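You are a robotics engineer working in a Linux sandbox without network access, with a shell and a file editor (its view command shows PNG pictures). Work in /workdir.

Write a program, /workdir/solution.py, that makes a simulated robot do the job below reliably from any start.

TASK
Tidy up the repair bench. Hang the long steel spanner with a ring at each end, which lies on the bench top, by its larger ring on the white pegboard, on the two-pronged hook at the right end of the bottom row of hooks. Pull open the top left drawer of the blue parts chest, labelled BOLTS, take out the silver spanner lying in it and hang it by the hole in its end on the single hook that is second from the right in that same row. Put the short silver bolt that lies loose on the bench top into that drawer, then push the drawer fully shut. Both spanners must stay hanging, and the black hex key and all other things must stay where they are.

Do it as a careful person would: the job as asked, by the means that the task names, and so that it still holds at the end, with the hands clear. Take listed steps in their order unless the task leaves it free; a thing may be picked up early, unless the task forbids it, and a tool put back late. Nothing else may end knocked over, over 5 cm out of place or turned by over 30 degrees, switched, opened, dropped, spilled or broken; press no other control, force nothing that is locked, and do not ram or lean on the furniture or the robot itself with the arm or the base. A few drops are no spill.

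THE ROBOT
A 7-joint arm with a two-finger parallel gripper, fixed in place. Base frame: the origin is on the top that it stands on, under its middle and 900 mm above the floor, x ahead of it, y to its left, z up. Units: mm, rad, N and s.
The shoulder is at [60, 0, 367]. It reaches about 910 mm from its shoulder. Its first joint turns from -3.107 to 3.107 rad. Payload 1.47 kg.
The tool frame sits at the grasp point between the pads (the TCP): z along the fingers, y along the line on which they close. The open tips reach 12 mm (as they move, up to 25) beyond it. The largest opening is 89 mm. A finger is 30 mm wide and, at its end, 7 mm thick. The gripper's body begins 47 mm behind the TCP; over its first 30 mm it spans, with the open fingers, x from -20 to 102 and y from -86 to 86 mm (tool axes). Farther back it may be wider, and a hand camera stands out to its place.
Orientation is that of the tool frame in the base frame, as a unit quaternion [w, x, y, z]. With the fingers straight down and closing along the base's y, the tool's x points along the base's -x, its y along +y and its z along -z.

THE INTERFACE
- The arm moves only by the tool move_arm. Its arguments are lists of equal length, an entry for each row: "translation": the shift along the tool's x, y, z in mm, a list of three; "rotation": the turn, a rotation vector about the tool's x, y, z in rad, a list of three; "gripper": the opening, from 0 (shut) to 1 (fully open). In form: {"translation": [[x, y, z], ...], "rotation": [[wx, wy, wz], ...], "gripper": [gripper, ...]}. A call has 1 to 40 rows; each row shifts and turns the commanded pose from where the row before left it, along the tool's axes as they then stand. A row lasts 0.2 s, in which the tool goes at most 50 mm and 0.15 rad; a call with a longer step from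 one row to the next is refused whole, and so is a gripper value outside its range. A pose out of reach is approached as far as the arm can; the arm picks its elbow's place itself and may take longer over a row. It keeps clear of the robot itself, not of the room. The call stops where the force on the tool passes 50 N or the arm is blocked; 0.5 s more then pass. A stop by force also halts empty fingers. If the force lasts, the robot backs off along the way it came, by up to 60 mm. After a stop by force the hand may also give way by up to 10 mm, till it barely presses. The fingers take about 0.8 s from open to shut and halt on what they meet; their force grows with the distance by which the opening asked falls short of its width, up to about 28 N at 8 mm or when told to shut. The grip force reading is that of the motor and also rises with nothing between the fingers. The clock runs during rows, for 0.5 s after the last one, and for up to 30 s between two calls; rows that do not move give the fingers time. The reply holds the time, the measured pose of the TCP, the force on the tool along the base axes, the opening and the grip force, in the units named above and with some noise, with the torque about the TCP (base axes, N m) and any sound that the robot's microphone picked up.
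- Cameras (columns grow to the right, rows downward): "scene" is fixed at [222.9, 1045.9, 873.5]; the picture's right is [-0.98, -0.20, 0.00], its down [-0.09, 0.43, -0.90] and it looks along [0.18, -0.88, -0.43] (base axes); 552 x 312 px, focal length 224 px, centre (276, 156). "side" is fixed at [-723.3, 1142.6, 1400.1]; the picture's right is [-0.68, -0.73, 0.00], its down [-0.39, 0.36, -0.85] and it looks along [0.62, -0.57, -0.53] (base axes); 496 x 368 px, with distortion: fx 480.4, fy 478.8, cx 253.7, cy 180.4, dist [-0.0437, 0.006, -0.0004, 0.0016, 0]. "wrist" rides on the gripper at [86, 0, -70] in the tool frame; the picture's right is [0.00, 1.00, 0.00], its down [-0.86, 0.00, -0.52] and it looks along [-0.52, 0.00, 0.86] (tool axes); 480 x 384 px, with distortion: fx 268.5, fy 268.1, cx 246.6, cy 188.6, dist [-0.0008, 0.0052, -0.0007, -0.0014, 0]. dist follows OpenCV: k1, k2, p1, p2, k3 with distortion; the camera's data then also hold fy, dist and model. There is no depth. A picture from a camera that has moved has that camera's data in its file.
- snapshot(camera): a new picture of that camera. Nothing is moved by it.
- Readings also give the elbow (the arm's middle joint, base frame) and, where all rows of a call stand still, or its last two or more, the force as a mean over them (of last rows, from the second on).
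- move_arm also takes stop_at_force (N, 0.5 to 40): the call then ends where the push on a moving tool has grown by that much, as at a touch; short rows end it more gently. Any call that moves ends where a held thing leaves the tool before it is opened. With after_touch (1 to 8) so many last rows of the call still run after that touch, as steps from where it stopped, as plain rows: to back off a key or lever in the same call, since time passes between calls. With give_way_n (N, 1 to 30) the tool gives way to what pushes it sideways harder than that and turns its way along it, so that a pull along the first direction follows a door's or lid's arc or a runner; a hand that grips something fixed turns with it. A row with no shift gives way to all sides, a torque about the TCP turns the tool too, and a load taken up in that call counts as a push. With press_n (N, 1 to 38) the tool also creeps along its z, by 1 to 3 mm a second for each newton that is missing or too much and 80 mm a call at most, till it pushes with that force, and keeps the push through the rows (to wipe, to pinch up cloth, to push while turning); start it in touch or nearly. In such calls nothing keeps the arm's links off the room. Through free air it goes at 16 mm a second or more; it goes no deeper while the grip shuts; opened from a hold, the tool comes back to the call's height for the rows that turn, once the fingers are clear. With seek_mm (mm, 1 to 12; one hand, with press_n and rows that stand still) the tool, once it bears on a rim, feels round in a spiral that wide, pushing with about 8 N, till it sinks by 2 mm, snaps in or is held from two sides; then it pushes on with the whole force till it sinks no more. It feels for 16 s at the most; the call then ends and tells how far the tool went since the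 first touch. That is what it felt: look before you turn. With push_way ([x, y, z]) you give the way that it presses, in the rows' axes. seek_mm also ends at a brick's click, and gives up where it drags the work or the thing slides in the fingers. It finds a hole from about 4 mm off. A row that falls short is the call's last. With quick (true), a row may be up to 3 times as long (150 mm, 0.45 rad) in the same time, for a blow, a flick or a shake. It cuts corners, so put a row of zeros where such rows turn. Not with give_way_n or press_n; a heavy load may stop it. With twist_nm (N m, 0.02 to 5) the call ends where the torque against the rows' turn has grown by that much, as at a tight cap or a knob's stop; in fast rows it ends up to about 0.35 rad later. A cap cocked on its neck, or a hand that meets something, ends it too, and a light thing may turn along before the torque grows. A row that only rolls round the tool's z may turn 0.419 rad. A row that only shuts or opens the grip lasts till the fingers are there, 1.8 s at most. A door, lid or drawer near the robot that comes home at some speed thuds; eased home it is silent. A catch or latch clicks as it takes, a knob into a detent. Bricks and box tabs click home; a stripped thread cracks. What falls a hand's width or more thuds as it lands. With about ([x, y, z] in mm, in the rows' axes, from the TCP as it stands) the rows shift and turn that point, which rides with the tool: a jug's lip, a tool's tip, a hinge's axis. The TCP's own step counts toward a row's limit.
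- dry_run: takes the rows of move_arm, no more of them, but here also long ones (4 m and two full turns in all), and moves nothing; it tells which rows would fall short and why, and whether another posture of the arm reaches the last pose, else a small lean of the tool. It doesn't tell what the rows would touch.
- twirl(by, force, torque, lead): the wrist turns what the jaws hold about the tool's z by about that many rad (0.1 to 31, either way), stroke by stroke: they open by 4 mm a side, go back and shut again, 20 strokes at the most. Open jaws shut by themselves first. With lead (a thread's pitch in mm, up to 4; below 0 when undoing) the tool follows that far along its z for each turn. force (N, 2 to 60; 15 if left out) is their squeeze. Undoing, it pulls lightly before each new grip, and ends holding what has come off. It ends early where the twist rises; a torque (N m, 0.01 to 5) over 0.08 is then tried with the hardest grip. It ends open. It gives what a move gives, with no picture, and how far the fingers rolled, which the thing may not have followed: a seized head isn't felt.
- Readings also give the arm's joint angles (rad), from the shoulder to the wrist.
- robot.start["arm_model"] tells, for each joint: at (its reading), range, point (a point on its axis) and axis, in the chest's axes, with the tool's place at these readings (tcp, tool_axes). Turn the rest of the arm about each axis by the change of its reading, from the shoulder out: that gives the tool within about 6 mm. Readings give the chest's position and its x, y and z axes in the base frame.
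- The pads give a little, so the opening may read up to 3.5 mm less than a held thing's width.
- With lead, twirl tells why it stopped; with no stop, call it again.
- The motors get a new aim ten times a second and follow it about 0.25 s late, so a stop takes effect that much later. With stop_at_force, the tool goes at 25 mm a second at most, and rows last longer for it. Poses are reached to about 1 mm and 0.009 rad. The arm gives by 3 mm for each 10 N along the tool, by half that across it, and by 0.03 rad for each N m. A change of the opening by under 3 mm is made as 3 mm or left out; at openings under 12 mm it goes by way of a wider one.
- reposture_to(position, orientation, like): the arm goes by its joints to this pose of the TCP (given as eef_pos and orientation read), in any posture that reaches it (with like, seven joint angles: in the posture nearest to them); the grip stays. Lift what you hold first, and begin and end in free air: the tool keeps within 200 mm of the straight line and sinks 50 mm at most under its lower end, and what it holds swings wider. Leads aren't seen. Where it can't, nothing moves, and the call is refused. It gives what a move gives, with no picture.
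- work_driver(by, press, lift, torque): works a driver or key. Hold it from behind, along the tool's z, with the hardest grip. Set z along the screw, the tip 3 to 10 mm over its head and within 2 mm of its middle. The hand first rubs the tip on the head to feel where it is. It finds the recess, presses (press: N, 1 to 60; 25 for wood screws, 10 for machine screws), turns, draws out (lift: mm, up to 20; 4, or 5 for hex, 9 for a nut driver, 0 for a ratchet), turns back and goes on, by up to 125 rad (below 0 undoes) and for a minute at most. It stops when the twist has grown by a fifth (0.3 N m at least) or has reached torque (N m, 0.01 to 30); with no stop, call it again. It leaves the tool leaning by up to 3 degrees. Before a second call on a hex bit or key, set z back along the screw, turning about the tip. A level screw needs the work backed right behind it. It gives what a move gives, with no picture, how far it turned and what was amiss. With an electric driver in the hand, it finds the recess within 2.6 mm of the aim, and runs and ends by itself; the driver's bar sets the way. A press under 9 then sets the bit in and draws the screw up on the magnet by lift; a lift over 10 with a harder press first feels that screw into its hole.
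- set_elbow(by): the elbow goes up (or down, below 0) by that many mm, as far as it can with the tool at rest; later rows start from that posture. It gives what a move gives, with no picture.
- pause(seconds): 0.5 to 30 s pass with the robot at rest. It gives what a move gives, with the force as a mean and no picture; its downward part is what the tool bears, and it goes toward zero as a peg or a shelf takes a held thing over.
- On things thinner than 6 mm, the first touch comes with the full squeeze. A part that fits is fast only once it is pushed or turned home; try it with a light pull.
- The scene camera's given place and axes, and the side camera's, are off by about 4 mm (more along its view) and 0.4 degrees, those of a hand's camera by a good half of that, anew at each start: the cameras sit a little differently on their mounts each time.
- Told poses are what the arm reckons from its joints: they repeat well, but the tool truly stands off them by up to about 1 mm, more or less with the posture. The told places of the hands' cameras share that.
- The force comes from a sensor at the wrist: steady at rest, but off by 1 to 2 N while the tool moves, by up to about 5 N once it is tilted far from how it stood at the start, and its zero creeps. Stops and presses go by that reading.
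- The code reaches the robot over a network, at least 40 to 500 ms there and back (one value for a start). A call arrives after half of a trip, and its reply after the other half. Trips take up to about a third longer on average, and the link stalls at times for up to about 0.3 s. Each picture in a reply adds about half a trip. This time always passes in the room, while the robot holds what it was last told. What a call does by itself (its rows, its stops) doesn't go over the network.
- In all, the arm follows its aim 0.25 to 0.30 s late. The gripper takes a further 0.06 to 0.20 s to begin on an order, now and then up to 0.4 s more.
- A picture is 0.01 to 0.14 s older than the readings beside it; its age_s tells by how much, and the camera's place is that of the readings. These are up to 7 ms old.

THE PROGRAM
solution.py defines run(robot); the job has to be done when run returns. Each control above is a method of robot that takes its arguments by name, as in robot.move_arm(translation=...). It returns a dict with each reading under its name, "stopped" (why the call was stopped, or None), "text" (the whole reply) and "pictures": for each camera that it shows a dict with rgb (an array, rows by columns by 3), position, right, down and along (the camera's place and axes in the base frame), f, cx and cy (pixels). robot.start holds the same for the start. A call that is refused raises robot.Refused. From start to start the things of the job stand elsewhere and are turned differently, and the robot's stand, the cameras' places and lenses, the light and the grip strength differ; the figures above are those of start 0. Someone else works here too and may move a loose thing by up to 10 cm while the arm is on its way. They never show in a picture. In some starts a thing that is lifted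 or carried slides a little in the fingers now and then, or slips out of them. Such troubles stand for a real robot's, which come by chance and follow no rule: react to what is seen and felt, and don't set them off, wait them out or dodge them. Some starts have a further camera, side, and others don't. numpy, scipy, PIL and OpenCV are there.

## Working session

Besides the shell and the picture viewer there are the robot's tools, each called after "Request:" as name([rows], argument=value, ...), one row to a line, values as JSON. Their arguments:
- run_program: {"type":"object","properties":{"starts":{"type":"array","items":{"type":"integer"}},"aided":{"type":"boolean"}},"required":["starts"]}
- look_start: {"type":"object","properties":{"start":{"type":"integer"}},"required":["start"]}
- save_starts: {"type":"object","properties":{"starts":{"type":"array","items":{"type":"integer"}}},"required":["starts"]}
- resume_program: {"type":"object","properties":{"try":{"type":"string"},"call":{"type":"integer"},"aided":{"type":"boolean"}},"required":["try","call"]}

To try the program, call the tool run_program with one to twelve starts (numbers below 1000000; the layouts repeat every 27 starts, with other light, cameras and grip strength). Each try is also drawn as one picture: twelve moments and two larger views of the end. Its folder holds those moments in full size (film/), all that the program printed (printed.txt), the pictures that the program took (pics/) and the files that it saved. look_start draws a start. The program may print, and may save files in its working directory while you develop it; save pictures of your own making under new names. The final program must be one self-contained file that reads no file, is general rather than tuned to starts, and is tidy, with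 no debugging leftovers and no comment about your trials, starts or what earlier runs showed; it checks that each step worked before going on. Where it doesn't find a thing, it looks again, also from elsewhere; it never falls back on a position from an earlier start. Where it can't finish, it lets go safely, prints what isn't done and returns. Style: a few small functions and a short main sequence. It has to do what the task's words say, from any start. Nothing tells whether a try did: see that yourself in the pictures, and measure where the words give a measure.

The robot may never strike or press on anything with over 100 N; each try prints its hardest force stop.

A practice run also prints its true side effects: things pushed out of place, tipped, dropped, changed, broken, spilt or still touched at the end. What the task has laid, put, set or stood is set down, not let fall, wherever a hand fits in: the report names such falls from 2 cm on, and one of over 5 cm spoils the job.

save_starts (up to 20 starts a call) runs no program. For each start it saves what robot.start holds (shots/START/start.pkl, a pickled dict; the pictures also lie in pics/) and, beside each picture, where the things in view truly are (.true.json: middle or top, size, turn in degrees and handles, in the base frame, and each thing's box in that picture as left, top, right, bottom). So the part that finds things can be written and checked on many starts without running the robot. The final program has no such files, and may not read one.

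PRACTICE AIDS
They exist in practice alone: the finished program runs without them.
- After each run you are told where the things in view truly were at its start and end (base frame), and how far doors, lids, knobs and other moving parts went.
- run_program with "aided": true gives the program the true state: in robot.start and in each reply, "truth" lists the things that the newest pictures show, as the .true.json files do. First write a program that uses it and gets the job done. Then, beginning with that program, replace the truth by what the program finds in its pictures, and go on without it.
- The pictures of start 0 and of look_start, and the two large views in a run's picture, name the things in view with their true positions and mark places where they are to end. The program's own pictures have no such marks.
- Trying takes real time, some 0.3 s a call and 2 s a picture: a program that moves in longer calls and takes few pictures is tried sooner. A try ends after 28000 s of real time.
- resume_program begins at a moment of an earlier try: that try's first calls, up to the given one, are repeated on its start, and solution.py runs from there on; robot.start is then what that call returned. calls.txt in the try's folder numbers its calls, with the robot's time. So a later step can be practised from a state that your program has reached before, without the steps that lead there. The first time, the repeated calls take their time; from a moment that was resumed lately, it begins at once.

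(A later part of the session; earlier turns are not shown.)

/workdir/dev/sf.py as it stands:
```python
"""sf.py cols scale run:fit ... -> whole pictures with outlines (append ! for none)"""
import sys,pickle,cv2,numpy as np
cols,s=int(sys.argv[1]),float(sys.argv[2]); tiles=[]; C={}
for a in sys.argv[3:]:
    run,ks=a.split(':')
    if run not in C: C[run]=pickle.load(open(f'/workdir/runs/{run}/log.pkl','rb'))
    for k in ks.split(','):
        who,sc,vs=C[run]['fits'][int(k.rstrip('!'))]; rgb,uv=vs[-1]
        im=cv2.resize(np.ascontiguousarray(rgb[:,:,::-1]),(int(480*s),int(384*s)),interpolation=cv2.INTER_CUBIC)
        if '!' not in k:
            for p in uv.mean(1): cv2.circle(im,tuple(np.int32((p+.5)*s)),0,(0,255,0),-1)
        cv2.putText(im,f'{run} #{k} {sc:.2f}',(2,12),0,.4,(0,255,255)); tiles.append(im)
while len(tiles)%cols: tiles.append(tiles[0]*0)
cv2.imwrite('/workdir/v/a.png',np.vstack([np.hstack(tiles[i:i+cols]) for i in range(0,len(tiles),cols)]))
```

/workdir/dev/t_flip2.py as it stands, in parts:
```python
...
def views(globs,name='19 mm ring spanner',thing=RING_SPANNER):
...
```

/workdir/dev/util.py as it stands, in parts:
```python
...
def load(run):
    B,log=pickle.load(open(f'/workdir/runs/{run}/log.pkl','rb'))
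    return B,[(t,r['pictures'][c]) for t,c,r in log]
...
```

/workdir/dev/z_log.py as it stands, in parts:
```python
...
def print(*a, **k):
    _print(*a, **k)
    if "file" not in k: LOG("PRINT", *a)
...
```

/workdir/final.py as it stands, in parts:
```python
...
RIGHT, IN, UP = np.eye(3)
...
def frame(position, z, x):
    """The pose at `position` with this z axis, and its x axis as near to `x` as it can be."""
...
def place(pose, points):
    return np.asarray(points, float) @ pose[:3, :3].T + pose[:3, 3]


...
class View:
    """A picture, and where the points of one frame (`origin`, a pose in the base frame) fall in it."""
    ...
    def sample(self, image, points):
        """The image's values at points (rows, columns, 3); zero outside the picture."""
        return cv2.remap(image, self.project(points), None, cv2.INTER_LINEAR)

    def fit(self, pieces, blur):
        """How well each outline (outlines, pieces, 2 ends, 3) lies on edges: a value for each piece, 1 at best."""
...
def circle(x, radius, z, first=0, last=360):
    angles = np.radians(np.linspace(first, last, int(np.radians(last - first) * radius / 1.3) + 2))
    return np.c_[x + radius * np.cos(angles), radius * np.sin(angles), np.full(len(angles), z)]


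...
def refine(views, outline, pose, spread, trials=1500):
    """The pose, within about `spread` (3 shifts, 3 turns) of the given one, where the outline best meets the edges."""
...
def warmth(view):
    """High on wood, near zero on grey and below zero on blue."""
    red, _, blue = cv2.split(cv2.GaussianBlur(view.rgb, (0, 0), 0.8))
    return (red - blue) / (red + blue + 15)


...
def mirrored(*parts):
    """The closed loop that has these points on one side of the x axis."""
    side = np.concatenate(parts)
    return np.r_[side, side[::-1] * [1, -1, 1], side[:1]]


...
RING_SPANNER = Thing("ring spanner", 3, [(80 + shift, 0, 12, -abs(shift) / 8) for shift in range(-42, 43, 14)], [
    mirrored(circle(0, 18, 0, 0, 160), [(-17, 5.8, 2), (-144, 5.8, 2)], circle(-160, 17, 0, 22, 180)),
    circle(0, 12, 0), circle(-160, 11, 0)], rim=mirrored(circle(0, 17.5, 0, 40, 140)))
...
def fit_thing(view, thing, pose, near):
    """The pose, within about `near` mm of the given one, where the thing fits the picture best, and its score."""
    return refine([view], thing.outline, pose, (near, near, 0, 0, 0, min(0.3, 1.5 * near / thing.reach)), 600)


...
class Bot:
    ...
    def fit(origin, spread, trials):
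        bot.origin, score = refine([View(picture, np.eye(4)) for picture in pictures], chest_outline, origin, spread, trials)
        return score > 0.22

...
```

View /workdir/v/a.png

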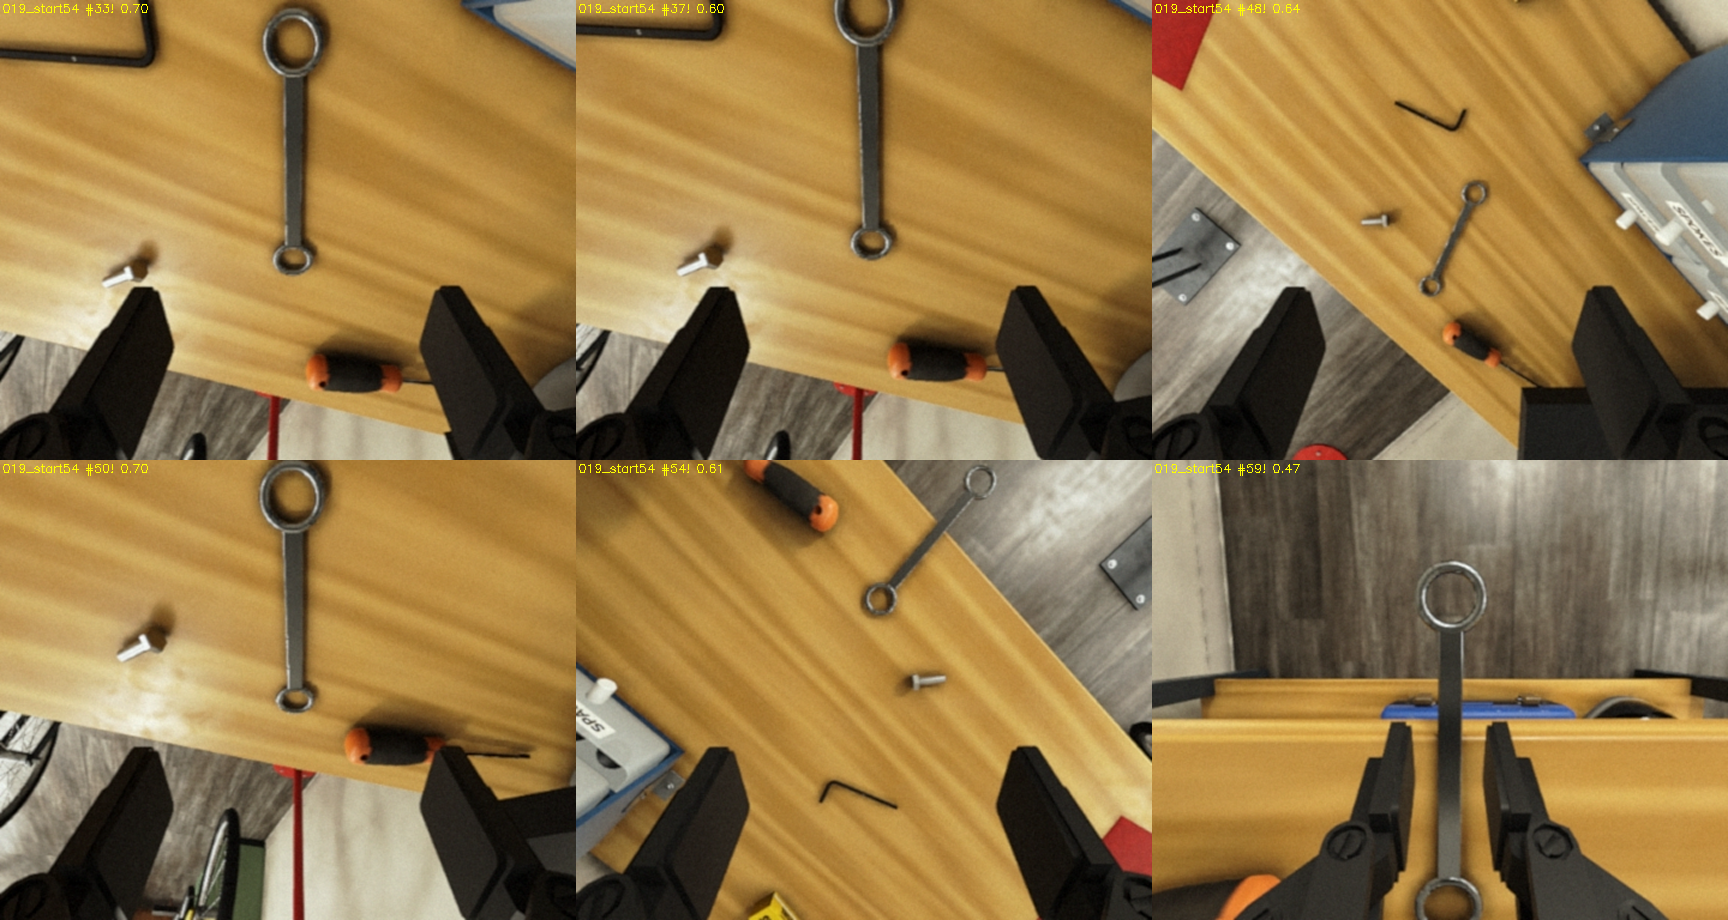

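```bash
cd /workdir && cat > dev/t_ring0.py <<'E'
import sys; sys.path.insert(0,'/workdir/dev')
from t_flip2 import *
D=[]
for run,n,who,v,P,vis in views(['01[3-9]_*','012_*','011_*','010_*']):
    if who.startswith('see_again') and 'deeply' not in who: continue
    if not vis.any(): continue
    fits=[fit_thing(v,RING_SPANNER,s,6) for s in (P,P@frame(2*RING_SPANNER.middle,UP,-RIGHT))]
    v.fields={}; v.rgb=np.uint8(v.rgb)
    D.append((run,n,who,v,fits,vis))
pickle.dump(D,open('/workdir/dev/rings.pkl','wb')); print(len(D))
import collections; print(collections.Counter((d[2][:12],tuple(d[5])) for d in D))
E
time python dev/t_ring0.py
```

```text
228
Counter({('straddle<pic', (np.True_, np.True_)): 99, ('search<pick_', (np.True_, np.True_)): 81, ('see_again<ta', (np.True_, np.True_)): 26, ('search<pick_', (np.False_, np.True_)): 8, ('search<pick_', (np.True_, np.False_)): 4, ('search<<modu', (np.True_, np.True_)): 4, ('straddle<pic', (np.True_, np.False_)): 2, ('straddle<pic', (np.False_, np.True_)): 2, ('see_again<ta', (np.True_, np.False_)): 2})
real	3m10.105s
user	2m59.352s
sys	0m6.954s
```

```bash
cd /workdir && cat > dev/t_ring1.py <<'E'
import sys,pickle; sys.path.insert(0,'/workdir')
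from final import *
np.set_printoptions(precision=2,suppress=True,linewidth=200)
D=pickle.load(open('/workdir/dev/rings.pkl','rb'))
ang=np.radians(np.r_[-150:151:6.0])
def polar(v,img,pose,radii,z=0,off=(0,0)):
    pts=np.stack([np.outer(radii,np.cos(ang))+off[0],np.outer(radii,np.sin(ang))+off[1],np.zeros((len(radii),len(ang)))+z],-1)
    return v.sample(img,place(pose,pts))
def sizeA(v,pose,sil=3,blur=0):
    eye=place(np.linalg.inv(pose),v.eye); far=-np.clip(3*np.cos(ang-np.arctan2(eye[1],eye[0])),-1,1)
    offs=np.array(list(itertools.product(np.arange(-3,3.1,.5),np.arange(-2,2.1,.5),[0])))
    def prof(radii,z):
        pts=np.stack([np.outer(radii,np.cos(ang)),np.outer(radii,np.sin(ang)),np.tile(z,(len(radii),1))],-1)
        pc=np.stack([pts[:,:-1],pts[:,1:]],2)
        X=place(pose,pc[None]+offs[:,None,None,None]).reshape(-1,len(ang)-1,2,3)
        return v.fit(X,blur).mean(1).reshape(len(offs),len(radii))
    mid=np.arange(12,17,.1)
    S=np.max([prof(mid-w,-sil*far)+prof(mid+w,sil*far) for w in (2.5,3,3.5)],0)
    k=np.unravel_index(S.argmax(),S.shape); return mid[k[1]],S.max()
if __name__=='__main__':
  out=[]
  for run,n,who,v,fits,vis in D:
    v.rgb=np.float32(v.rgb); P=fits[0][0]; Q=P@frame(2*RING_SPANNER.middle,UP,-RIGHT)
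    a,b=sizeA(v,P),sizeA(v,Q); v.fields={}
    out.append((a[0],b[0]))
    print(run,n,who[:9],vis.astype(int),'d %.0f %.0f'%tuple(np.linalg.norm(v.eye-X[:3,3]) for X in (P,Q)),'L %.1f S %.1f  (%.2f %.2f)'%(a[0],b[0],a[1],b[1]),'WRONG'*bool(a[0]<=b[0]))
E
time python dev/t_ring1.py > v/r1.txt; grep -c . v/r1.txt; grep WRONG v/r1.txt; grep see_again v/r1.txt
```

```text
228
011_start0 5 search<pi [1 1] d 494 486 L 12.0 S 14.1  (1.44 1.18) WRONG
011_start0 7 straddle< [1 1] d 240 273 L 15.5 S 16.9  (1.55 1.38) WRONG
011_start0 10 straddle< [1 1] d 146 215 L 15.4 S 16.9  (1.64 1.14) WRONG
011_start1 29 straddle< [1 1] d 224 285 L 15.7 S 15.9  (1.61 1.22) WRONG
011_start3 8 straddle< [1 1] d 221 286 L 15.4 S 16.5  (1.56 1.27) WRONG
012_start0 7 straddle< [1 1] d 239 276 L 15.4 S 16.4  (1.50 1.32) WRONG
012_start0 10 straddle< [1 1] d 146 215 L 15.6 S 16.9  (1.60 1.15) WRONG
012_start3 8 straddle< [1 1] d 221 287 L 15.6 S 15.8  (1.63 1.27) WRONG
012_start4 12 straddle< [1 1] d 226 289 L 15.8 S 16.2  (1.71 1.32) WRONG
013_start0 7 straddle< [1 1] d 240 274 L 15.5 S 16.3  (1.58 1.35) WRONG
013_start0 10 straddle< [1 0] d 155 252 L 12.1 S 13.1  (1.44 0.70) WRONG
013_start1 14 straddle< [1 1] d 226 298 L 14.7 S 16.0  (1.58 1.24) WRONG
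013_start1 28 search<pi [1 1] d 523 482 L 13.3 S 14.1  (1.54 1.62) WRONG
013_start1 32 straddle< [1 1] d 224 288 L 15.2 S 16.9  (1.64 1.34) WRONG
013_start11 36 straddle< [0 1] d 191 174 L 13.7 S 16.5  (0.81 1.58) WRONG
013_start12 14 straddle< [1 1] d 225 289 L 15.8 S 16.4  (1.80 1.33) WRONG
013_start20 6 search<pi [1 1] d 495 486 L 14.3 S 16.9  (1.36 1.16) WRONG
013_start20 28 straddle< [1 1] d 303 227 L 13.8 S 15.5  (1.21 1.47) WRONG
013_start20 31 straddle< [1 1] d 240 135 L 13.6 S 15.9  (1.04 1.39) WRONG
013_start20 37 search<pi [1 1] d 510 497 L 14.0 S 15.0  (1.19 1.22) WRONG
013_start21 46 straddle< [1 1] d 225 287 L 14.6 S 16.8  (1.66 1.26) WRONG
013_start21 49 search<pi [1 1] d 496 480 L 14.2 S 15.9  (1.53 1.15) WRONG
013_start21 61 straddle< [1 1] d 306 216 L 13.5 S 15.6  (1.16 1.64) WRONG
013_start21 64 straddle< [1 1] d 236 122 L 13.9 S 16.9  (0.97 1.26) WRONG
013_start9 10 straddle< [1 1] d 216 307 L 15.8 S 16.8  (1.45 1.09) WRONG
014_start21 12 straddle< [1 1] d 224 279 L 15.8 S 16.1  (1.72 1.48) WRONG
014_start21 15 straddle< [1 1] d 130 210 L 16.2 S 16.9  (1.40 1.06) WRONG
014_start21 28 straddle< [1 1] d 224 277 L 15.2 S 15.2  (1.15 1.41) WRONG
015_start0 30 search<pi [0 1] d 562 500 L 12.0 S 14.3  (0.00 1.61) WRONG
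015_start0 52 see_again [1 1] d 159 210 L 15.4 S 16.0  (1.28 0.76) WRONG
015_start20 23 see_again [1 1] d 159 213 L 15.4 S 16.4  (1.23 0.71) WRONG
015_start21 8 straddle< [1 1] d 278 224 L 14.0 S 14.6  (1.30 1.77) WRONG
015_start9 9 straddle< [1 1] d 281 226 L 12.0 S 14.4  (1.31 1.77) WRONG
016_start28 39 search<pi [1 1] d 529 486 L 13.5 S 15.2  (1.59 1.31) WRONG
016_start28 51 search<pi [1 1] d 413 376 L 13.8 S 14.3  (1.56 1.68) WRONG
016_start28 60 search<pi [1 1] d 541 493 L 12.1 S 14.4  (1.30 1.51) WRONG
016_start28 77 search<pi [1 1] d 438 505 L 12.4 S 14.9  (1.53 1.24) WRONG
016_start29 9 straddle< [1 1] d 273 223 L 14.2 S 14.7  (1.36 1.54) WRONG
016_start30 8 straddle< [1 1] d 221 276 L 15.7 S 16.5  (1.56 1.25) WRONG
016_start31 8 straddle< [1 1] d 276 223 L 12.3 S 14.4  (1.32 1.81) WRONG
016_start32 8 straddle< [1 1] d 226 272 L 12.9 S 13.7  (1.17 1.48) WRONG
016_start32 23 see_again [1 1] d 163 211 L 15.5 S 16.8  (1.47 1.07) WRONG
016_start38 9 straddle< [1 1] d 278 222 L 13.3 S 14.4  (1.26 1.77) WRONG
016_start39 8 straddle< [1 1] d 278 224 L 12.6 S 14.4  (1.31 1.76) WRONG
017_start28 2 search<<m [1 1] d 528 485 L 13.7 S 14.3  (1.48 1.47) WRONG
017_start28 16 search<<m [1 1] d 523 483 L 12.9 S 14.5  (1.43 1.46) WRONG
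017_start28 28 search<<m [1 1] d 523 480 L 13.7 S 14.0  (1.62 1.30) WRONG
017_start28 39 search<<m [1 1] d 523 490 L 13.7 S 14.3  (1.38 1.36) WRONG
018_start28 46 search<pi [1 1] d 541 493 L 13.0 S 14.5  (1.32 1.33) WRONG
018_start28 48 straddle< [1 0] d 255 233 L 15.3 S 16.9  (1.40 0.02) WRONG
018_start28 58 straddle< [1 1] d 232 282 L 14.5 S 14.8  (1.52 1.23) WRONG
018_start28 68 search<pi [1 1] d 534 482 L 13.1 S 14.4  (1.35 1.49) WRONG
018_start28 70 straddle< [1 1] d 276 221 L 12.6 S 14.5  (1.31 1.84) WRONG
019_start44 15 search<pi [1 1] d 486 492 L 15.4 S 15.6  (1.29 1.35) WRONG
019_start45 9 straddle< [1 1] d 208 289 L 14.7 S 16.9  (1.59 1.21) WRONG
019_start46 8 straddle< [1 1] d 277 223 L 14.0 S 14.5  (1.26 1.77) WRONG
019_start46 20 search<pi [1 1] d 576 509 L 12.0 S 16.9  (0.72 1.17) WRONG
019_start46 22 search<pi [1 1] d 425 381 L 15.1 S 15.8  (1.08 1.35) WRONG
019_start46 78 search<pi [1 1] d 538 606 L 15.4 S 15.6  (1.26 1.04) WRONG
019_start46 112 straddle< [1 1] d 277 223 L 15.0 S 15.3  (1.31 1.16) WRONG
019_start46 128 see_again [1 1] d 213 159 L 13.9 S 15.4  (0.80 1.28) WRONG
019_start47 8 straddle< [1 1] d 226 281 L 15.7 S 16.8  (1.52 1.37) WRONG
019_start47 23 see_again [1 1] d 163 213 L 15.3 S 16.4  (1.32 0.93) WRONG
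019_start48 8 straddle< [1 1] d 277 223 L 13.7 S 14.5  (1.31 1.74) WRONG
019_start49 5 search<pi [1 1] d 503 492 L 15.4 S 16.9  (1.39 1.31) WRONG
019_start49 9 straddle< [1 1] d 290 228 L 12.3 S 14.6  (1.26 1.69) WRONG
019_start49 35 search<pi [0 1] d 555 498 L 12.0 S 16.4  (0.00 1.41) WRONG
019_start49 37 search<pi [0 1] d 412 382 L 15.6 S 16.5  (0.62 1.30) WRONG
019_start50 6 search<pi [1 1] d 495 485 L 14.9 S 16.9  (1.45 1.27) WRONG
019_start50 9 straddle< [1 1] d 206 285 L 12.1 S 16.4  (1.40 1.22) WRONG
019_start50 33 search<pi [0 1] d 554 497 L 12.0 S 16.2  (0.00 1.43) WRONG
019_start50 35 search<pi [1 1] d 413 376 L 15.6 S 16.5  (0.90 1.40) WRONG
019_start51 8 straddle< [1 1] d 277 223 L 14.2 S 14.4  (1.32 1.74) WRONG
019_start52 6 search<pi [1 1] d 497 488 L 14.5 S 16.9  (1.40 1.32) WRONG
019_start52 23 see_again [1 1] d 161 209 L 15.3 S 16.3  (1.18 0.97) WRONG
019_start54 16 search<pi [1 1] d 534 493 L 12.0 S 16.9  (1.30 1.21) WRONG
019_start54 18 straddle< [1 1] d 207 288 L 14.7 S 16.4  (1.54 1.06) WRONG
019_start54 44 search<pi [1 1] d 392 374 L 15.8 S 16.9  (1.01 1.43) WRONG
019_start54 149 straddle< [1 1] d 262 239 L 14.3 S 14.3  (1.40 1.13) WRONG
015_start0 22 see_again [1 1] d 160 211 L 15.3 S 13.5  (1.18 0.87) 
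015_start0 52 see_again [1 1] d 159 210 L 15.4 S 16.0  (1.28 0.76) WRONG
015_start20 23 see_again [1 1] d 159 213 L 15.4 S 16.4  (1.23 0.71) WRONG
015_start21 26 see_again [1 1] d 162 212 L 15.1 S 14.0  (1.36 1.00) 
015_start9 29 see_again [1 1] d 158 222 L 15.4 S 14.6  (1.50 1.17) 
016_start28 28 see_again [1 1] d 157 209 L 15.4 S 14.3  (1.36 0.75) 
016_start29 27 see_again [1 0] d 169 239 L 15.7 S 12.0  (1.10 0.00) 
016_start29 51 see_again [1 0] d 168 200 L 15.4 S 13.4  (1.22 0.08) 
016_start30 23 see_again [1 1] d 159 210 L 15.4 S 14.4  (1.26 0.75) 
016_start31 26 see_again [1 1] d 159 209 L 15.3 S 14.3  (1.36 0.81) 
016_start32 23 see_again [1 1] d 163 211 L 15.5 S 16.8  (1.47 1.07) WRONG
016_start38 27 see_again [1 1] d 158 212 L 15.3 S 14.3  (1.29 0.71) 
016_start39 26 see_again [1 1] d 161 212 L 15.4 S 14.6  (1.24 0.94) 
016_start42 27 see_again [1 1] d 160 211 L 15.4 S 14.5  (1.28 0.98) 
018_start28 88 see_again [1 1] d 157 210 L 15.3 S 14.0  (1.36 0.87) 
019_start43 23 see_again [1 1] d 156 207 L 15.3 S 14.0  (1.40 0.86) 
019_start44 35 see_again [1 1] d 158 210 L 15.4 S 13.8  (1.28 0.83) 
019_start45 25 see_again [1 1] d 160 209 L 15.4 S 14.3  (1.41 1.00) 
019_start46 42 see_again [1 1] d 160 209 L 15.3 S 14.1  (1.23 1.01) 
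019_start46 128 see_again [1 1] d 213 159 L 13.9 S 15.4  (0.80 1.28) WRONG
019_start47 23 see_again [1 1] d 163 213 L 15.3 S 16.4  (1.32 0.93) WRONG
019_start48 26 see_again [1 1] d 160 210 L 15.4 S 14.3  (1.40 0.96) 
019_start49 56 see_again [1 1] d 162 213 L 15.3 S 15.1  (1.37 0.97) 
019_start50 25 see_again [1 1] d 158 210 L 15.4 S 13.9  (1.24 0.81) 
019_start51 26 see_again [1 1] d 161 211 L 15.4 S 14.4  (1.27 0.96) 
019_start52 23 see_again [1 1] d 161 209 L 15.3 S 16.3  (1.18 0.97) WRONG
019_start53 40 see_again [1 1] d 158 211 L 15.5 S 14.9  (1.43 0.69) 
019_start54 34 see_again [1 1] d 154 206 L 15.3 S 13.4  (1.32 0.66) 
real	4m9.332s
user	3m51.888s
sys	0m14.712s
```

```bash
cd /workdir && cat > dev/t_ring2.py <<'E'
import sys,pickle; sys.path.insert(0,'/workdir')
from final import *
np.set_printoptions(precision=2,suppress=True,linewidth=200)
D=pickle.load(open('/workdir/dev/rings.pkl','rb'))
thing=RING_SPANNER
g=np.arange(-26,26.1,.5); X,Y=np.meshgrid(g,g)
def centroid(v,w,pose,pw=1):
    m=v.sample(w,place(pose,np.dstack([X,Y,0*X])))
    R=np.hypot(X,Y); keep=(X>-8)|(abs(Y)>9)
    bg=np.median(m[(R>22)&(R<26)&keep]); m=np.clip(bg-m-0.05*bg,0,None)**pw
    ang=np.arctan2(Y,X); A=[];b=[]
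    for a in np.radians(np.arange(-135,136,15)):
        k=(abs(ang-a)<.14)&(R>7)&(R<22); s=m[k].sum()+1e-6
        A.append([1,np.cos(a),np.sin(a)]); b.append((m*R)[k].sum()/s)
    return np.linalg.lstsq(np.array(A),np.array(b),rcond=None)[0][0]
rows=[]
for run,n,who,v,fits,vis in D:
    if not vis.all() or 'again' in who: continue
    v.rgb=np.float32(v.rgb); P=fits[0][0]; Q=P@frame(2*thing.middle,UP,-RIGHT)
    w=warmth(v); col=np.abs(w)-.25
    k=[v.sample(col,place(f[0],[thing.rim])).mean() for f in fits]
    m=(k[1]-.2*fits[1][1])-(k[0]-.2*fits[0][1])
    over=min(P[1,3],Q[1,3])<-385
    c=[centroid(v,w,P,p)-centroid(v,w,Q,p) for p in (1,2)]
    rows.append((run,n,who[:6],over,m,*c,fits[0][1]-fits[1][1]))
for who in ('search','stradd'):
    R=[r for r in rows if r[2]==who and not r[3]]; A=np.array([r[4:] for r in R])
    print(who,len(R),'wrong',(A<0).sum(0),'mean',A.mean(0),'sd',A.std(0))
for r in rows:
    if min(r[4:7])<0 or r[3]: print(*r[:4],np.round(r[4:],2))
E
time python dev/t_ring2.py
```

```text
search 77 wrong [14 10 10 15] mean [0.05 0.39 0.5  0.02] sd [0.05 1.   1.01 0.02]
stradd 89 wrong [11  9  9 19] mean [0.11 0.98 1.04 0.02] sd [0.09 1.01 1.11 0.03]
011_start1 32 stradd False [-0.09  1.24  1.3  -0.02]
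011_start3 50 search False [ 0.07 -4.75 -4.32  0.11]
012_start0 19 search False [-0.09 -0.84 -0.98 -0.01]
012_start0 22 stradd False [-0.15 -1.26 -1.35 -0.02]
012_start0 25 stradd False [-0.12 -1.4  -1.47 -0.02]
013_start11 26 search False [ 0.11 -2.62 -2.61 -0.02]
013_start11 30 search False [-0.08 -1.27 -1.37 -0.  ]
013_start11 33 stradd False [-0.08 -1.04 -1.03 -0.01]
013_start20 23 search False [-0.06 -0.97 -0.97 -0.02]
013_start20 28 stradd False [-0.13 -1.05 -1.16 -0.06]
013_start20 31 stradd False [-0.15 -1.22 -1.33 -0.05]
013_start20 37 search False [-0.07 -1.02 -1.13 -0.02]
013_start21 41 search False [ 0.01 -1.13 -1.2  -0.01]
013_start21 46 stradd False [-0.13 -0.95 -0.88 -0.02]
013_start21 49 search False [ 0.   -1.13 -1.11 -0.01]
013_start21 61 stradd False [-0.03 -0.94 -1.23 -0.06]
013_start21 64 stradd False [-0.04 -0.64 -0.94 -0.05]
014_start21 26 search True [ 0.23  0.65  0.98 -0.02]
014_start21 28 stradd True [0.2  0.2  0.84 0.03]
014_start21 31 stradd True [0.18 1.47 1.89 0.04]
015_start0 32 search True [0.24 1.48 1.44 0.  ]
015_start0 35 stradd True [0.24 0.71 1.14 0.02]
016_start28 39 search False [-0.05  0.56  0.72  0.  ]
016_start28 51 search False [-0.04  0.68  0.83  0.02]
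016_start28 55 search False [-0.03  0.7   0.87  0.02]
016_start28 57 search False [-0.04  0.18  0.37  0.06]
016_start28 70 search False [ 0.1  -3.7  -3.69 -0.01]
016_start29 34 search True [ 0.17  1.2   1.4  -0.03]
016_start29 36 stradd True [0.19 1.43 1.53 0.04]
017_start28 2 search False [-0.05  0.62  0.75  0.02]
017_start28 16 search False [-0.01  0.65  0.85  0.  ]
017_start28 28 search False [-0.01  0.53  0.55  0.02]
018_start28 40 search False [-0.04  0.65  0.77  0.01]
019_start46 20 search True [ 0.2   1.03  1.2  -0.  ]
019_start46 22 search True [ 0.23  1.34 -0.06  0.  ]
019_start46 24 stradd True [0.27 1.05 1.67 0.04]
019_start46 78 search False [-0.06 -1.08 -1.13 -0.02]
019_start46 81 stradd False [-0.11 -1.   -1.   -0.03]
019_start46 112 stradd True [-0.22 -0.32 -0.69 -0.01]
019_start49 40 stradd True [0.22 0.8  1.23 0.  ]
019_start50 35 search True [0.24 0.5  0.64 0.02]
019_start50 37 stradd True [0.26 1.24 1.15 0.01]
019_start54 44 search True [ 0.12 -0.34  0.03  0.02]
019_start54 46 stradd True [0.22 1.49 1.43 0.  ]
019_start54 116 search False [-0.02  0.68  0.77  0.02]
019_start54 119 stradd False [-0.01  1.29  1.45  0.  ]
019_start54 147 search True [-0.23  2.19  2.17  0.03]
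019_start54 149 stradd True [-0.14  0.89  0.91 -0.01]
real	0m2.675s
user	0m2.122s
sys	0m0.484s
```

```bash
cd /workdir && cat > dev/t_ring3.py <<'E'
import sys,pickle; sys.path.insert(0,'/workdir')
from final import *
np.set_printoptions(precision=2,suppress=True,linewidth=200)
D=pickle.load(open('/workdir/dev/rings.pkl','rb'))
thing=RING_SPANNER
items=[(run,n,v,min((f[0] for f in fits),key=lambda P:np.linalg.norm(v.eye-P[:3,3]))) for run,n,who,v,fits,vis in D if 'again' in who]
S=pickle.load(open('/workdir/runs/019_start54/log.pkl','rb'))
for n,who,origin,tool,lens,r in S['views']:
    if 'deeply' in who and 125<n<175:
        pic=dict(r['pictures']['wrist']); pic['position']=pic['position']+tool[:3,:3]@lens
        v=View(pic,origin); items.append(('NEG',n,v,fit_thing(v,thing,frame((-30,-462,3),UP,-IN),5)[0]))
ring=thing.pieces[thing.pieces[:,0,0]>-13]
for run,n,v,P in items:
    v.rgb=np.float32(v.rgb)
    print(run,n,np.array([refine([v],lambda *_:ring*s,P,(3,2,0,0,0,0),300)[1] for s in (.89,.92,.95,.98,1.0,1.02,1.05)]))
E
time python dev/t_ring3.py
```

```text
015_start0 22 [0.53 0.53 0.51 0.52 0.53 0.59 0.55]
015_start0 52 [0.52 0.56 0.55 0.56 0.61 0.67 0.6 ]
015_start20 23 [0.46 0.52 0.51 0.54 0.57 0.63 0.58]
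015_start21 26 [0.56 0.57 0.58 0.6  0.62 0.66 0.62]
015_start9 29 [0.57 0.54 0.57 0.62 0.6  0.65 0.64]
016_start28 28 [0.52 0.5  0.54 0.61 0.61 0.67 0.61]
016_start29 27 [0.58 0.59 0.56 0.59 0.59 0.65 0.58]
016_start29 51 [0.6  0.62 0.56 0.59 0.58 0.6  0.62]
016_start30 23 [0.56 0.58 0.54 0.57 0.61 0.65 0.57]
016_start31 26 [0.55 0.53 0.56 0.59 0.63 0.68 0.61]
016_start32 23 [0.62 0.6  0.55 0.64 0.66 0.67 0.66]
016_start38 27 [0.5  0.55 0.54 0.59 0.61 0.64 0.6 ]
016_start39 26 [0.45 0.49 0.52 0.54 0.59 0.63 0.59]
016_start42 27 [0.51 0.54 0.53 0.58 0.58 0.63 0.58]
018_start28 88 [0.51 0.54 0.55 0.59 0.63 0.68 0.57]
019_start43 23 [0.51 0.57 0.59 0.6  0.65 0.68 0.61]
019_start44 35 [0.51 0.55 0.55 0.58 0.57 0.64 0.58]
019_start45 25 [0.59 0.59 0.64 0.63 0.66 0.66 0.59]
019_start46 42 [0.58 0.58 0.52 0.59 0.58 0.62 0.55]
019_start46 128 [0.52 0.55 0.53 0.56 0.55 0.62 0.57]
019_start47 23 [0.62 0.6  0.58 0.63 0.64 0.67 0.62]
019_start48 26 [0.54 0.57 0.54 0.56 0.59 0.65 0.58]
019_start49 56 [0.59 0.56 0.56 0.58 0.64 0.67 0.58]
019_start50 25 [0.61 0.58 0.56 0.57 0.59 0.62 0.56]
019_start51 26 [0.53 0.51 0.5  0.55 0.57 0.61 0.57]
019_start52 23 [0.54 0.57 0.51 0.54 0.58 0.62 0.55]
019_start53 40 [0.59 0.59 0.58 0.65 0.66 0.7  0.62]
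019_start54 34 [0.57 0.58 0.58 0.55 0.61 0.61 0.57]
NEG 137 [0.57 0.59 0.67 0.56 0.57 0.57 0.48]
NEG 164 [0.62 0.63 0.67 0.53 0.55 0.55 0.46]
real	0m29.686s
user	0m28.686s
sys	0m0.792s
```

```bash
cd /workdir && cat >> dev/t_ring3.py <<'E'
E
sed -i '/^for run,n,v,P in items/,$d' dev/t_ring3.py && cat >> dev/t_ring3.py <<'E'
radii=np.arange(10,20.6,.5)
print(' '*18,*['%4.1f'%r for r in radii])
for run,n,v,P in items:
    v.rgb=np.float32(v.rgb)
    C=np.array([np.stack([(c:=np.c_[r*np.cos(a:=np.radians(np.arange(-150,151,5))),r*np.sin(a),0*a])[:-1],c[1:]],1) for r in radii])
    Q=max((refine([v],lambda *_:ring*s,P,(3,2,0,0,0,0),300) for s in (.95,1.02)),key=lambda f:f[1])[0]
    print('%-14s %3d'%(run,n),*['%4d'%(100*x) for x in v.fit(place(Q,C),0).mean(1)],(Q-P)[:2,3])
E
time python dev/t_ring3.py
```

```text
                   10.0 10.5 11.0 11.5 12.0 12.5 13.0 13.5 14.0 14.5 15.0 15.5 16.0 16.5 17.0 17.5 18.0 18.5 19.0 19.5 20.0 20.5
015_start0      22   -2    0    0   10   36   50   44   43   45   52   44   33   64   76   58   44   60   59   43   23    7    0 [0.13 0.25]
015_start0      52   -5   -4    1   12   43   61   59   51   53   59   51   31   64   75   52   40   65   64   40   17    6    4 [0.02 0.31]
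015_start20     23    2   -3    5   20   41   59   61   52   50   56   52   38   58   70   55   38   60   62   39   14    5    3 [0.22 0.2 ]
015_start21     26   -1    0   11   25   50   69   64   61   64   57   46   42   53   68   73   55   56   59   46   20    6    3 [0.62 0.54]
015_start9      29    5    0    5   17   30   61   73   55   53   56   46   33   54   78   74   55   60   65   40   18    6    6 [-0.05 -0.7 ]
016_start28     28   -4   -2    7   20   46   65   63   60   60   60   51   44   60   74   65   51   64   64   43   18    5    1 [0.2  0.47]
016_start29     27   12    7    5   13   32   49   44   41   54   53   50   47   58   78   72   50   63   69   51   26   22   15 [0.02 0.53]
016_start29     51   -4   -4    5   26   58   78   68   60   59   62   49   42   47   69   71   52   43   51   45   29   15    2 [ 0.27 -1.11]
016_start30     23    0   -1    0    9   37   60   59   52   58   62   41   28   56   76   64   46   61   60   35   15    6    4 [0.02 0.43]
016_start31     26    2    4    6   22   48   65   58   57   60   58   45   38   59   74   65   50   61   65   45   24   11    2 [0.35 0.43]
016_start32     23    6    6    9   20   37   63   71   67   60   61   54   34   52   80   78   62   63   71   48   19    8    3 [0.25 0.52]
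016_start38     27   -4   -2    8   24   42   62   61   49   59   64   44   26   51   73   69   43   58   60   40   18    9    5 [0.31 0.38]
016_start39     26   -1    0    1   18   46   54   48   44   58   54   42   40   60   66   51   41   59   61   44   22    6    2 [0.16 0.31]
016_start42     27   -2   -2    8   18   40   63   58   54   58   53   39   28   50   70   64   47   57   60   40   18    7    3 [0.44 0.4 ]
018_start28     88   -4    0   10   20   48   68   64   52   59   58   42   33   53   71   60   47   66   59   36   15    6    3 [0.24 0.25]
019_start43     23   -4    1    9   24   51   65   56   57   67   62   42   32   63   73   60   52   68   62   41   18    6    3 [0.27 0.2 ]
019_start44     35    0    1    3   11   37   54   54   57   58   58   46   32   61   76   67   48   59   62   44   22    5   -2 [0.12 0.35]
019_start45     25    1    1    2   15   43   62   64   52   59   68   58   35   68   84   66   58   74   62   33   13    4    2 [0.06 0.36]
019_start46     42    4    2    5   21   41   58   60   50   58   57   45   33   54   71   64   48   61   62   36   14    5    0 [0.06 0.42]
019_start46    128   -7   -2    5    9   32   61   60   52   58   59   48   38   63   77   61   46   63   60   35   15    6    4 [0.21 0.4 ]
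019_start47     23   -5    2   14   23   47   68   68   64   56   57   45   35   48   72   72   59   63   62   41   22   11    5 [0.35 0.26]
019_start48     26    1   -1    0   13   41   64   63   64   70   65   46   31   56   72   60   45   62   61   38   16    3    2 [-0.07  0.32]
019_start49     56    4    6   12   26   51   67   55   59   64   58   40   41   60   71   64   45   60   61   38   14    7    4 [0.17 0.47]
019_start50     25    0   -2    2   13   37   61   63   61   58   63   45   31   57   73   65   55   63   58   37   15    8    2 [0.22 0.3 ]
019_start51     26    5    6    9   19   47   63   56   47   60   54   40   40   52   67   62   47   53   52   40   18    6    1 [0.51 0.23]
019_start52     23    3    3    4   19   44   56   54   39   45   56   52   40   66   72   47   44   62   59   39   15    2    1 [0.08 0.19]
019_start53     40    1    4   13   22   45   69   69   63   62   59   42   32   52   76   82   62   60   65   37   19   13    5 [0.3  0.59]
019_start54     34    2    1    5   16   38   61   63   53   51   57   46   39   65   74   65   52   59   57   34   15    5    1 [-0.14  0.65]
NEG            137    1   18   43   56   53   40   43   57   43   43   68   64   42   49   67   51   28   11    5    4    2    1 [-0.47 -0.83]
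NEG            164    7   24   47   63   56   37   50   56   40   41   70   70   49   58   68   47   19    5    1    2    0   -1 [ 0.01 -1.09]
real	0m10.970s
user	0m10.270s
sys	0m0.649s
```

```bash
cd /workdir && cat > dev/t_ring4.py <<'E'
import sys,pickle; sys.path.insert(0,'/workdir')
from final import *
np.set_printoptions(precision=2,suppress=True,linewidth=200)
D=pickle.load(open('/workdir/dev/rings.pkl','rb'))
thing=RING_SPANNER
FLIP={('012_start0',19),('012_start0',22),('012_start0',25),('013_start11',30),('013_start11',33),('013_start20',23),('013_start20',28),('013_start20',31),('013_start20',37),('013_start21',41),('013_start21',46),('013_start21',49),('013_start21',61),('013_start21',64),('019_start46',78),('019_start46',81),('019_start46',112)}
V=[(ri,ro,a) for ri,ro in ((11.5,17.5),(12,17.5),(12,17),(11.5,18),(12.5,17.5),(12.5,18)) for a in (0,40)]
rows=[]
for run,n,who,v,fits,vis in D:
    if not vis.all() or 'again' in who: continue
    if (run,n) in FLIP: fits=fits[::-1]
    v.rgb=np.float32(v.rgb); w=np.abs(warmth(v)); over=min(f[0][1,3] for f in fits)<-385
    out=[]
    for ri,ro,a in V:
        k=[v.sample(w,place(f[0],[mirrored(circle(0,ri,0,a,140))])).mean()-v.sample(w,place(f[0],[mirrored(circle(0,ro,0,a,140))])).mean() for f in fits]
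        out.append(k[0]-k[1])
    rows.append((run,n,who[:6],over,*out,fits[0][1]-fits[1][1]))
print(V)
for who in ('search','stradd'):
  for ov in (0,1):
    R=[r for r in rows if r[2]==who and r[3]==ov]; A=np.array([r[4:] for r in R])
    print(who,ov,len(R),'wrong',(A<0).sum(0),'z',A.mean(0)/A.std(0))
for r in rows:
    if min(r[4:8])<0.01 or r[3]: print(*r[:4],np.round(r[4:],2))
E
time python dev/t_ring4.py
```

```text
[(11.5, 17.5, 0), (11.5, 17.5, 40), (12, 17.5, 0), (12, 17.5, 40), (12, 17, 0), (12, 17, 40), (11.5, 18, 0), (11.5, 18, 40), (12.5, 17.5, 0), (12.5, 17.5, 40), (12.5, 18, 0), (12.5, 18, 40)]
search 0 77 wrong [13  4 11  3 13  5 11  3  9  3  9  3  8] z [0.95 1.73 1.03 1.96 0.96 1.72 1.   1.95 1.11 2.1  1.13 2.05 1.15]
search 1 8 wrong [1 1 1 1 1 2 1 1 1 2 1 1 3] z [0.97 1.11 1.02 1.07 0.96 1.02 1.03 1.17 1.03 1.02 1.07 1.05 0.2 ]
stradd 0 89 wrong [ 0  0  0  0  0  0  0  0  0  0  0  1 10] z [2.74 3.   2.79 3.1  2.49 2.62 3.17 3.85 2.72 3.15 2.69 3.42 0.91]
stradd 1 10 wrong [0 0 0 0 0 0 0 0 0 0 1 0 1] z [3.23 1.68 3.02 2.2  2.91 1.78 3.4  2.14 2.68 2.46 2.5  2.47 1.01]
011_start3 6 search False [-0.01  0.07 -0.    0.07 -0.    0.06 -0.01  0.07 -0.    0.06 -0.    0.06  0.02]
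013_start1 28 search False [-0.09 -0.03 -0.08 -0.03 -0.08 -0.03 -0.08 -0.03 -0.08 -0.03 -0.08 -0.03  0.04]
013_start11 26 search False [-0.03 -0.06 -0.02 -0.05 -0.01 -0.04 -0.04 -0.07 -0.02 -0.05 -0.03 -0.06 -0.02]
013_start21 41 search False [-0.1   0.04 -0.09  0.04 -0.09  0.04 -0.1   0.04 -0.07  0.04 -0.07  0.04  0.01]
013_start21 49 search False [-0.1   0.05 -0.09  0.05 -0.09  0.05 -0.1   0.06 -0.08  0.05 -0.08  0.06  0.01]
014_start21 26 search True [ 0.1   0.08  0.14  0.11  0.1   0.08  0.14  0.1   0.16  0.14  0.2   0.17 -0.02]
014_start21 28 stradd True [0.12 0.04 0.16 0.08 0.13 0.06 0.14 0.06 0.2  0.12 0.22 0.15 0.03]
014_start21 31 stradd True [0.2  0.16 0.24 0.2  0.22 0.2  0.22 0.17 0.28 0.25 0.3  0.26 0.04]
015_start0 32 search True [0.14 0.06 0.13 0.05 0.13 0.05 0.15 0.06 0.12 0.05 0.13 0.06 0.  ]
015_start0 35 stradd True [0.13 0.07 0.17 0.11 0.14 0.08 0.15 0.09 0.2  0.15 0.22 0.17 0.02]
016_start28 39 search False [-0.   -0.    0.01  0.02 -0.01 -0.01  0.02  0.03  0.03  0.04  0.05  0.07  0.  ]
016_start28 51 search False [-0.02  0.    0.01  0.04 -0.02  0.    0.01  0.04  0.04  0.08  0.08  0.13  0.02]
016_start28 57 search False [-0.09 -0.12 -0.08 -0.11 -0.07 -0.1  -0.09 -0.13 -0.07 -0.1  -0.08 -0.1   0.06]
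016_start29 34 search True [ 0.13  0.13  0.16  0.15  0.14  0.14  0.14  0.14  0.18  0.16  0.19  0.17 -0.03]
016_start29 36 stradd True [0.24 0.24 0.27 0.27 0.26 0.26 0.24 0.23 0.29 0.27 0.29 0.26 0.04]
017_start28 2 search False [ 0.01  0.    0.03  0.03  0.01 -0.    0.03  0.03  0.06  0.06  0.08  0.09  0.02]
017_start28 28 search False [-0.03  0.03 -0.01  0.05 -0.03  0.03 -0.01  0.05  0.02  0.07  0.04  0.1   0.02]
018_start28 40 search False [0.01 0.01 0.03 0.03 0.01 0.   0.03 0.03 0.05 0.05 0.07 0.08 0.01]
019_start46 20 search True [ 0.04  0.06  0.06  0.07  0.04  0.06  0.06  0.07  0.06  0.08  0.08  0.09 -0.  ]
019_start46 22 search True [0.15 0.08 0.16 0.09 0.14 0.08 0.16 0.09 0.16 0.11 0.18 0.12 0.  ]
019_start46 24 stradd True [0.15 0.04 0.16 0.07 0.14 0.05 0.16 0.06 0.18 0.1  0.2  0.12 0.04]
019_start46 112 stradd True [0.09 0.03 0.13 0.07 0.09 0.04 0.12 0.06 0.17 0.11 0.19 0.14 0.01]
019_start49 17 search False [-0.01  0.06 -0.    0.06 -0.01  0.05 -0.    0.06  0.    0.05  0.01  0.05  0.04]
019_start49 40 stradd True [0.15 0.09 0.19 0.13 0.16 0.1  0.17 0.11 0.22 0.16 0.24 0.18 0.  ]
019_start50 35 search True [0.12 0.05 0.12 0.05 0.11 0.04 0.14 0.06 0.12 0.06 0.13 0.07 0.02]
019_start50 37 stradd True [0.13 0.11 0.18 0.16 0.14 0.12 0.15 0.14 0.22 0.19 0.24 0.22 0.01]
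019_start54 44 search True [ 0.09  0.    0.09  0.    0.08 -0.    0.1   0.01  0.08 -0.    0.09  0.    0.02]
019_start54 46 stradd True [0.22 0.19 0.26 0.22 0.24 0.2  0.22 0.19 0.28 0.24 0.29 0.24 0.  ]
019_start54 74 search False [-0.05  0.02 -0.05  0.01 -0.05  0.01 -0.05  0.02 -0.05  0.01 -0.05  0.01  0.03]
019_start54 78 search False [-0.03  0.06 -0.02  0.07 -0.03  0.06 -0.03  0.07 -0.02  0.07 -0.01  0.07  0.02]
019_start54 116 search False [-0.05  0.04 -0.03  0.05 -0.04  0.03 -0.04  0.05 -0.02  0.06 -0.01  0.08  0.02]
019_start54 147 search True [-0.12 -0.03 -0.13 -0.04 -0.12 -0.04 -0.13 -0.04 -0.13 -0.05 -0.14 -0.06  0.03]
019_start54 149 stradd True [ 0.1   0.14  0.06  0.1   0.1   0.13  0.07  0.1   0.01  0.05 -0.02  0.02 -0.01]
real	0m2.090s
user	0m1.628s
sys	0m0.580s
```

```bash
cd /workdir && grep -n "see_drawer\|PRINT" runs/019_start49/dbg.txt | cut -c1-170 | head -40; for r in runs/019_* runs/016_*; do echo -n "$(basename $r): "; grep "FIT.*see_drawer" $r/dbg.txt | awk '{printf "%s ", $4}' | cut -c1-100; echo; done
```

```text
30:PRINT Trouble: the ring spanner does not show where it was
62:PRINT Trouble: the ring spanner slipped out of the fingers
165:   FIT#31 see_drawer<slide_drawer score 0.76 at [ 279.3 -330.8    1.1] yaw -90.0 d [ 1.9 -2.9  1.1] [ 0.   0.  -0.4]
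166:   FIT#32 see_drawer<slide_drawer score 0.49 at [-0.3 -0.8  0. ] yaw 0.0 d [-0.3 -0.8  0. ] [0. 0. 0.]
178:   FIT#33 see_drawer<slide_drawer score 0.42 at [  -0.6 -120.9    0. ] yaw 0.0 d [-0.6 -0.2  0. ] [0. 0. 0.]
319:PRINT Trouble: the bolt slipped out of the fingers
345:PRINT Trouble: a finger landed on something beside the bolt
372:PRINT Trouble: a finger landed on something beside the bolt
391:PRINT Trouble: the bolt does not lie as it seemed to
408:PRINT Trouble: the bolt does not lie as it seemed to
425:PRINT Trouble: the bolt does not lie as it seemed to
434:PRINT Trouble: the arm found no way
442:PRINT Trouble: the arm found no way
452:PRINT Trouble: the arm found no way
453:PRINT Trouble: the bolt could not be taken
461:PRINT Trouble: the arm found no way
469:PRINT Trouble: the arm found no way
479:PRINT Trouble: the arm found no way
489:PRINT Trouble: the arm found no way
499:PRINT Trouble: the arm found no way
563:   FIT#116 see_drawer<slide_drawer score 0.27 at [  -1.1 -121.1    0. ] yaw 0.0 d [-1.1 -0.2  0. ] [0. 0. 0.]
568:   FIT#117 see_drawer<slide_drawer score 0.26 at [  -1.4 -122.1    0. ] yaw 0.0 d [-1.4 -1.3  0. ] [0. 0. 0.]
573:   FIT#118 see_drawer<slide_drawer score 0.21 at [   0.3 -123.     0. ] yaw 0.0 d [ 0.3 -2.1  0. ] [0. 0. 0.]
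578:   FIT#119 see_drawer<slide_drawer score 0.27 at [3.9 3.5 0. ] yaw 0.0 d [  3.9 124.3   0. ] [0. 0. 0.]
579:PRINT Trouble: the drawer's front does not show
585:   FIT#120 see_drawer<slide_drawer score 0.28 at [  -0.9 -120.7    0. ] yaw 0.0 d [-0.9  0.1  0. ] [0. 0. 0.]
590:   FIT#121 see_drawer<slide_drawer score 0.25 at [  -1.4 -120.5    0. ] yaw 0.0 d [-1.4  0.4  0. ] [0. 0. 0.]
595:   FIT#122 see_drawer<slide_drawer score 0.22 at [  -0.3 -121.2    0. ] yaw 0.0 d [-0.3 -0.4  0. ] [0. 0. 0.]
600:   FIT#123 see_drawer<slide_drawer score 0.27 at [3.9 3.7 0. ] yaw 0.0 d [  3.9 124.5   0. ] [0. 0. 0.]
601:PRINT Trouble: the drawer's front does not show
607:   FIT#124 see_drawer<slide_drawer score 0.27 at [  -0.8 -121.6    0. ] yaw 0.0 d [-0.8 -0.8  0. ] [0. 0. 0.]
612:   FIT#125 see_drawer<slide_drawer score 0.23 at [  -1.5 -119.8    0. ] yaw 0.0 d [-1.5  1.1  0. ] [0. 0. 0.]
617:   FIT#126 see_drawer<slide_drawer score 0.20 at [  -0.2 -123.3    0. ] yaw 0.0 d [-0.2 -2.4  0. ] [0. 0. 0.]
622:   FIT#127 see_drawer<slide_drawer score 0.29 at [3.9 5.  0. ] yaw 0.0 d [  3.9 125.8   0. ] [0. 0. 0.]
623:PRINT Trouble: the drawer's front does not show
629:   FIT#128 see_drawer<slide_drawer score 0.28 at [  -1.  -121.3    0. ] yaw 0.0 d [-1.  -0.4  0. ] [0. 0. 0.]
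634:   FIT#129 see_drawer<slide_drawer score 0.25 at [  -1.3 -111.2    0. ] yaw 0.0 d [-1.3  9.7  0. ] [0. 0. 0.]
639:   FIT#130 see_drawer<slide_drawer score 0.23 at [  -0.2 -120.3    0. ] yaw 0.0 d [-0.2  0.6  0. ] [0. 0. 0.]
644:   FIT#131 see_drawer<slide_drawer score 0.35 at [3.9 2.8 0. ] yaw 0.0 d [  3.9 123.7   0. ] [0. 0. 0.]
646:PRINT Trouble: the hand did not get where it should
019_start43: 0.71 0.53 0.52 0.50 0.71 0.52 

019_start44: 0.76 0.53 0.49 0.47 0.76 0.51 

019_start45: 0.81 0.60 0.51 0.46 0.82 0.55 

019_start46: 0.73 0.39 0.29 0.22 0.32 0.29 0.23 0.32 0.76 0.39 

019_start47: 0.90 0.69 0.61 0.62 0.92 0.69 

019_start48: 0.79 0.57 0.53 0.44 0.79 0.51 

019_start49: 0.76 0.49 0.42 0.27 0.26 0.21 0.27 0.28 0.25 0.22 0.27 0.27 0.23 0.20 0.29 0.28 0.25 0.23 0.35 0.75 

019_start50: 0.84 0.54 0.48 

019_start51: 0.77 0.52 0.45 0.42 0.75 0.47 

019_start52: 0.80 0.57 0.51 0.52 0.80 0.58 

019_start53: 0.78 0.55 0.45 

019_start54: 0.80 0.54 0.47 

016_start28: 
016_start29: 0.84 0.61 0.54 0.49 0.88 0.65 

016_start30: 0.80 0.55 0.48 0.49 0.85 0.57 

016_start31: 0.77 0.54 0.46 0.23 0.38 0.79 0.53 

016_start32: 0.81 0.54 0.44 0.47 0.83 0.55 

016_start38: 0.75 0.48 0.38 0.37 0.74 0.47 

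016_start39: 0.70 0.47 0.40 0.29 0.33 0.68 0.39 

016_start42: 0.76 0.36 0.27 0.19 0.33 0.44 0.77 0.43 
```

```bash
cd /workdir && python dev/sf.py 3 1.2 '019_start49:32,33,116,119' '019_start47:16,17' 2>&1 | tail -1; grep "FIT.*see_drawer" runs/019_start47/dbg.txt | cut -c1-80
```

```text
   FIT#21 see_drawer<slide_drawer score 0.90 at [ 419.1 -231.2    2.4] yaw 179.6
   FIT#22 see_drawer<slide_drawer score 0.69 at [-0.3 -1.7  0. ] yaw 0.0 d [-0.3
   FIT#23 see_drawer<slide_drawer score 0.61 at [   0.7 -122.1    0. ] yaw 0.0 d
   FIT#49 see_drawer<slide_drawer score 0.62 at [   0.8 -122.6    0. ] yaw 0.0 d
   FIT#50 see_drawer<slide_drawer score 0.92 at [ 418.9 -230.6    2.3] yaw 179.6
   FIT#51 see_drawer<slide_drawer score 0.69 at [-0.4 -1.3  0. ] yaw 0.0 d [-0.4
```

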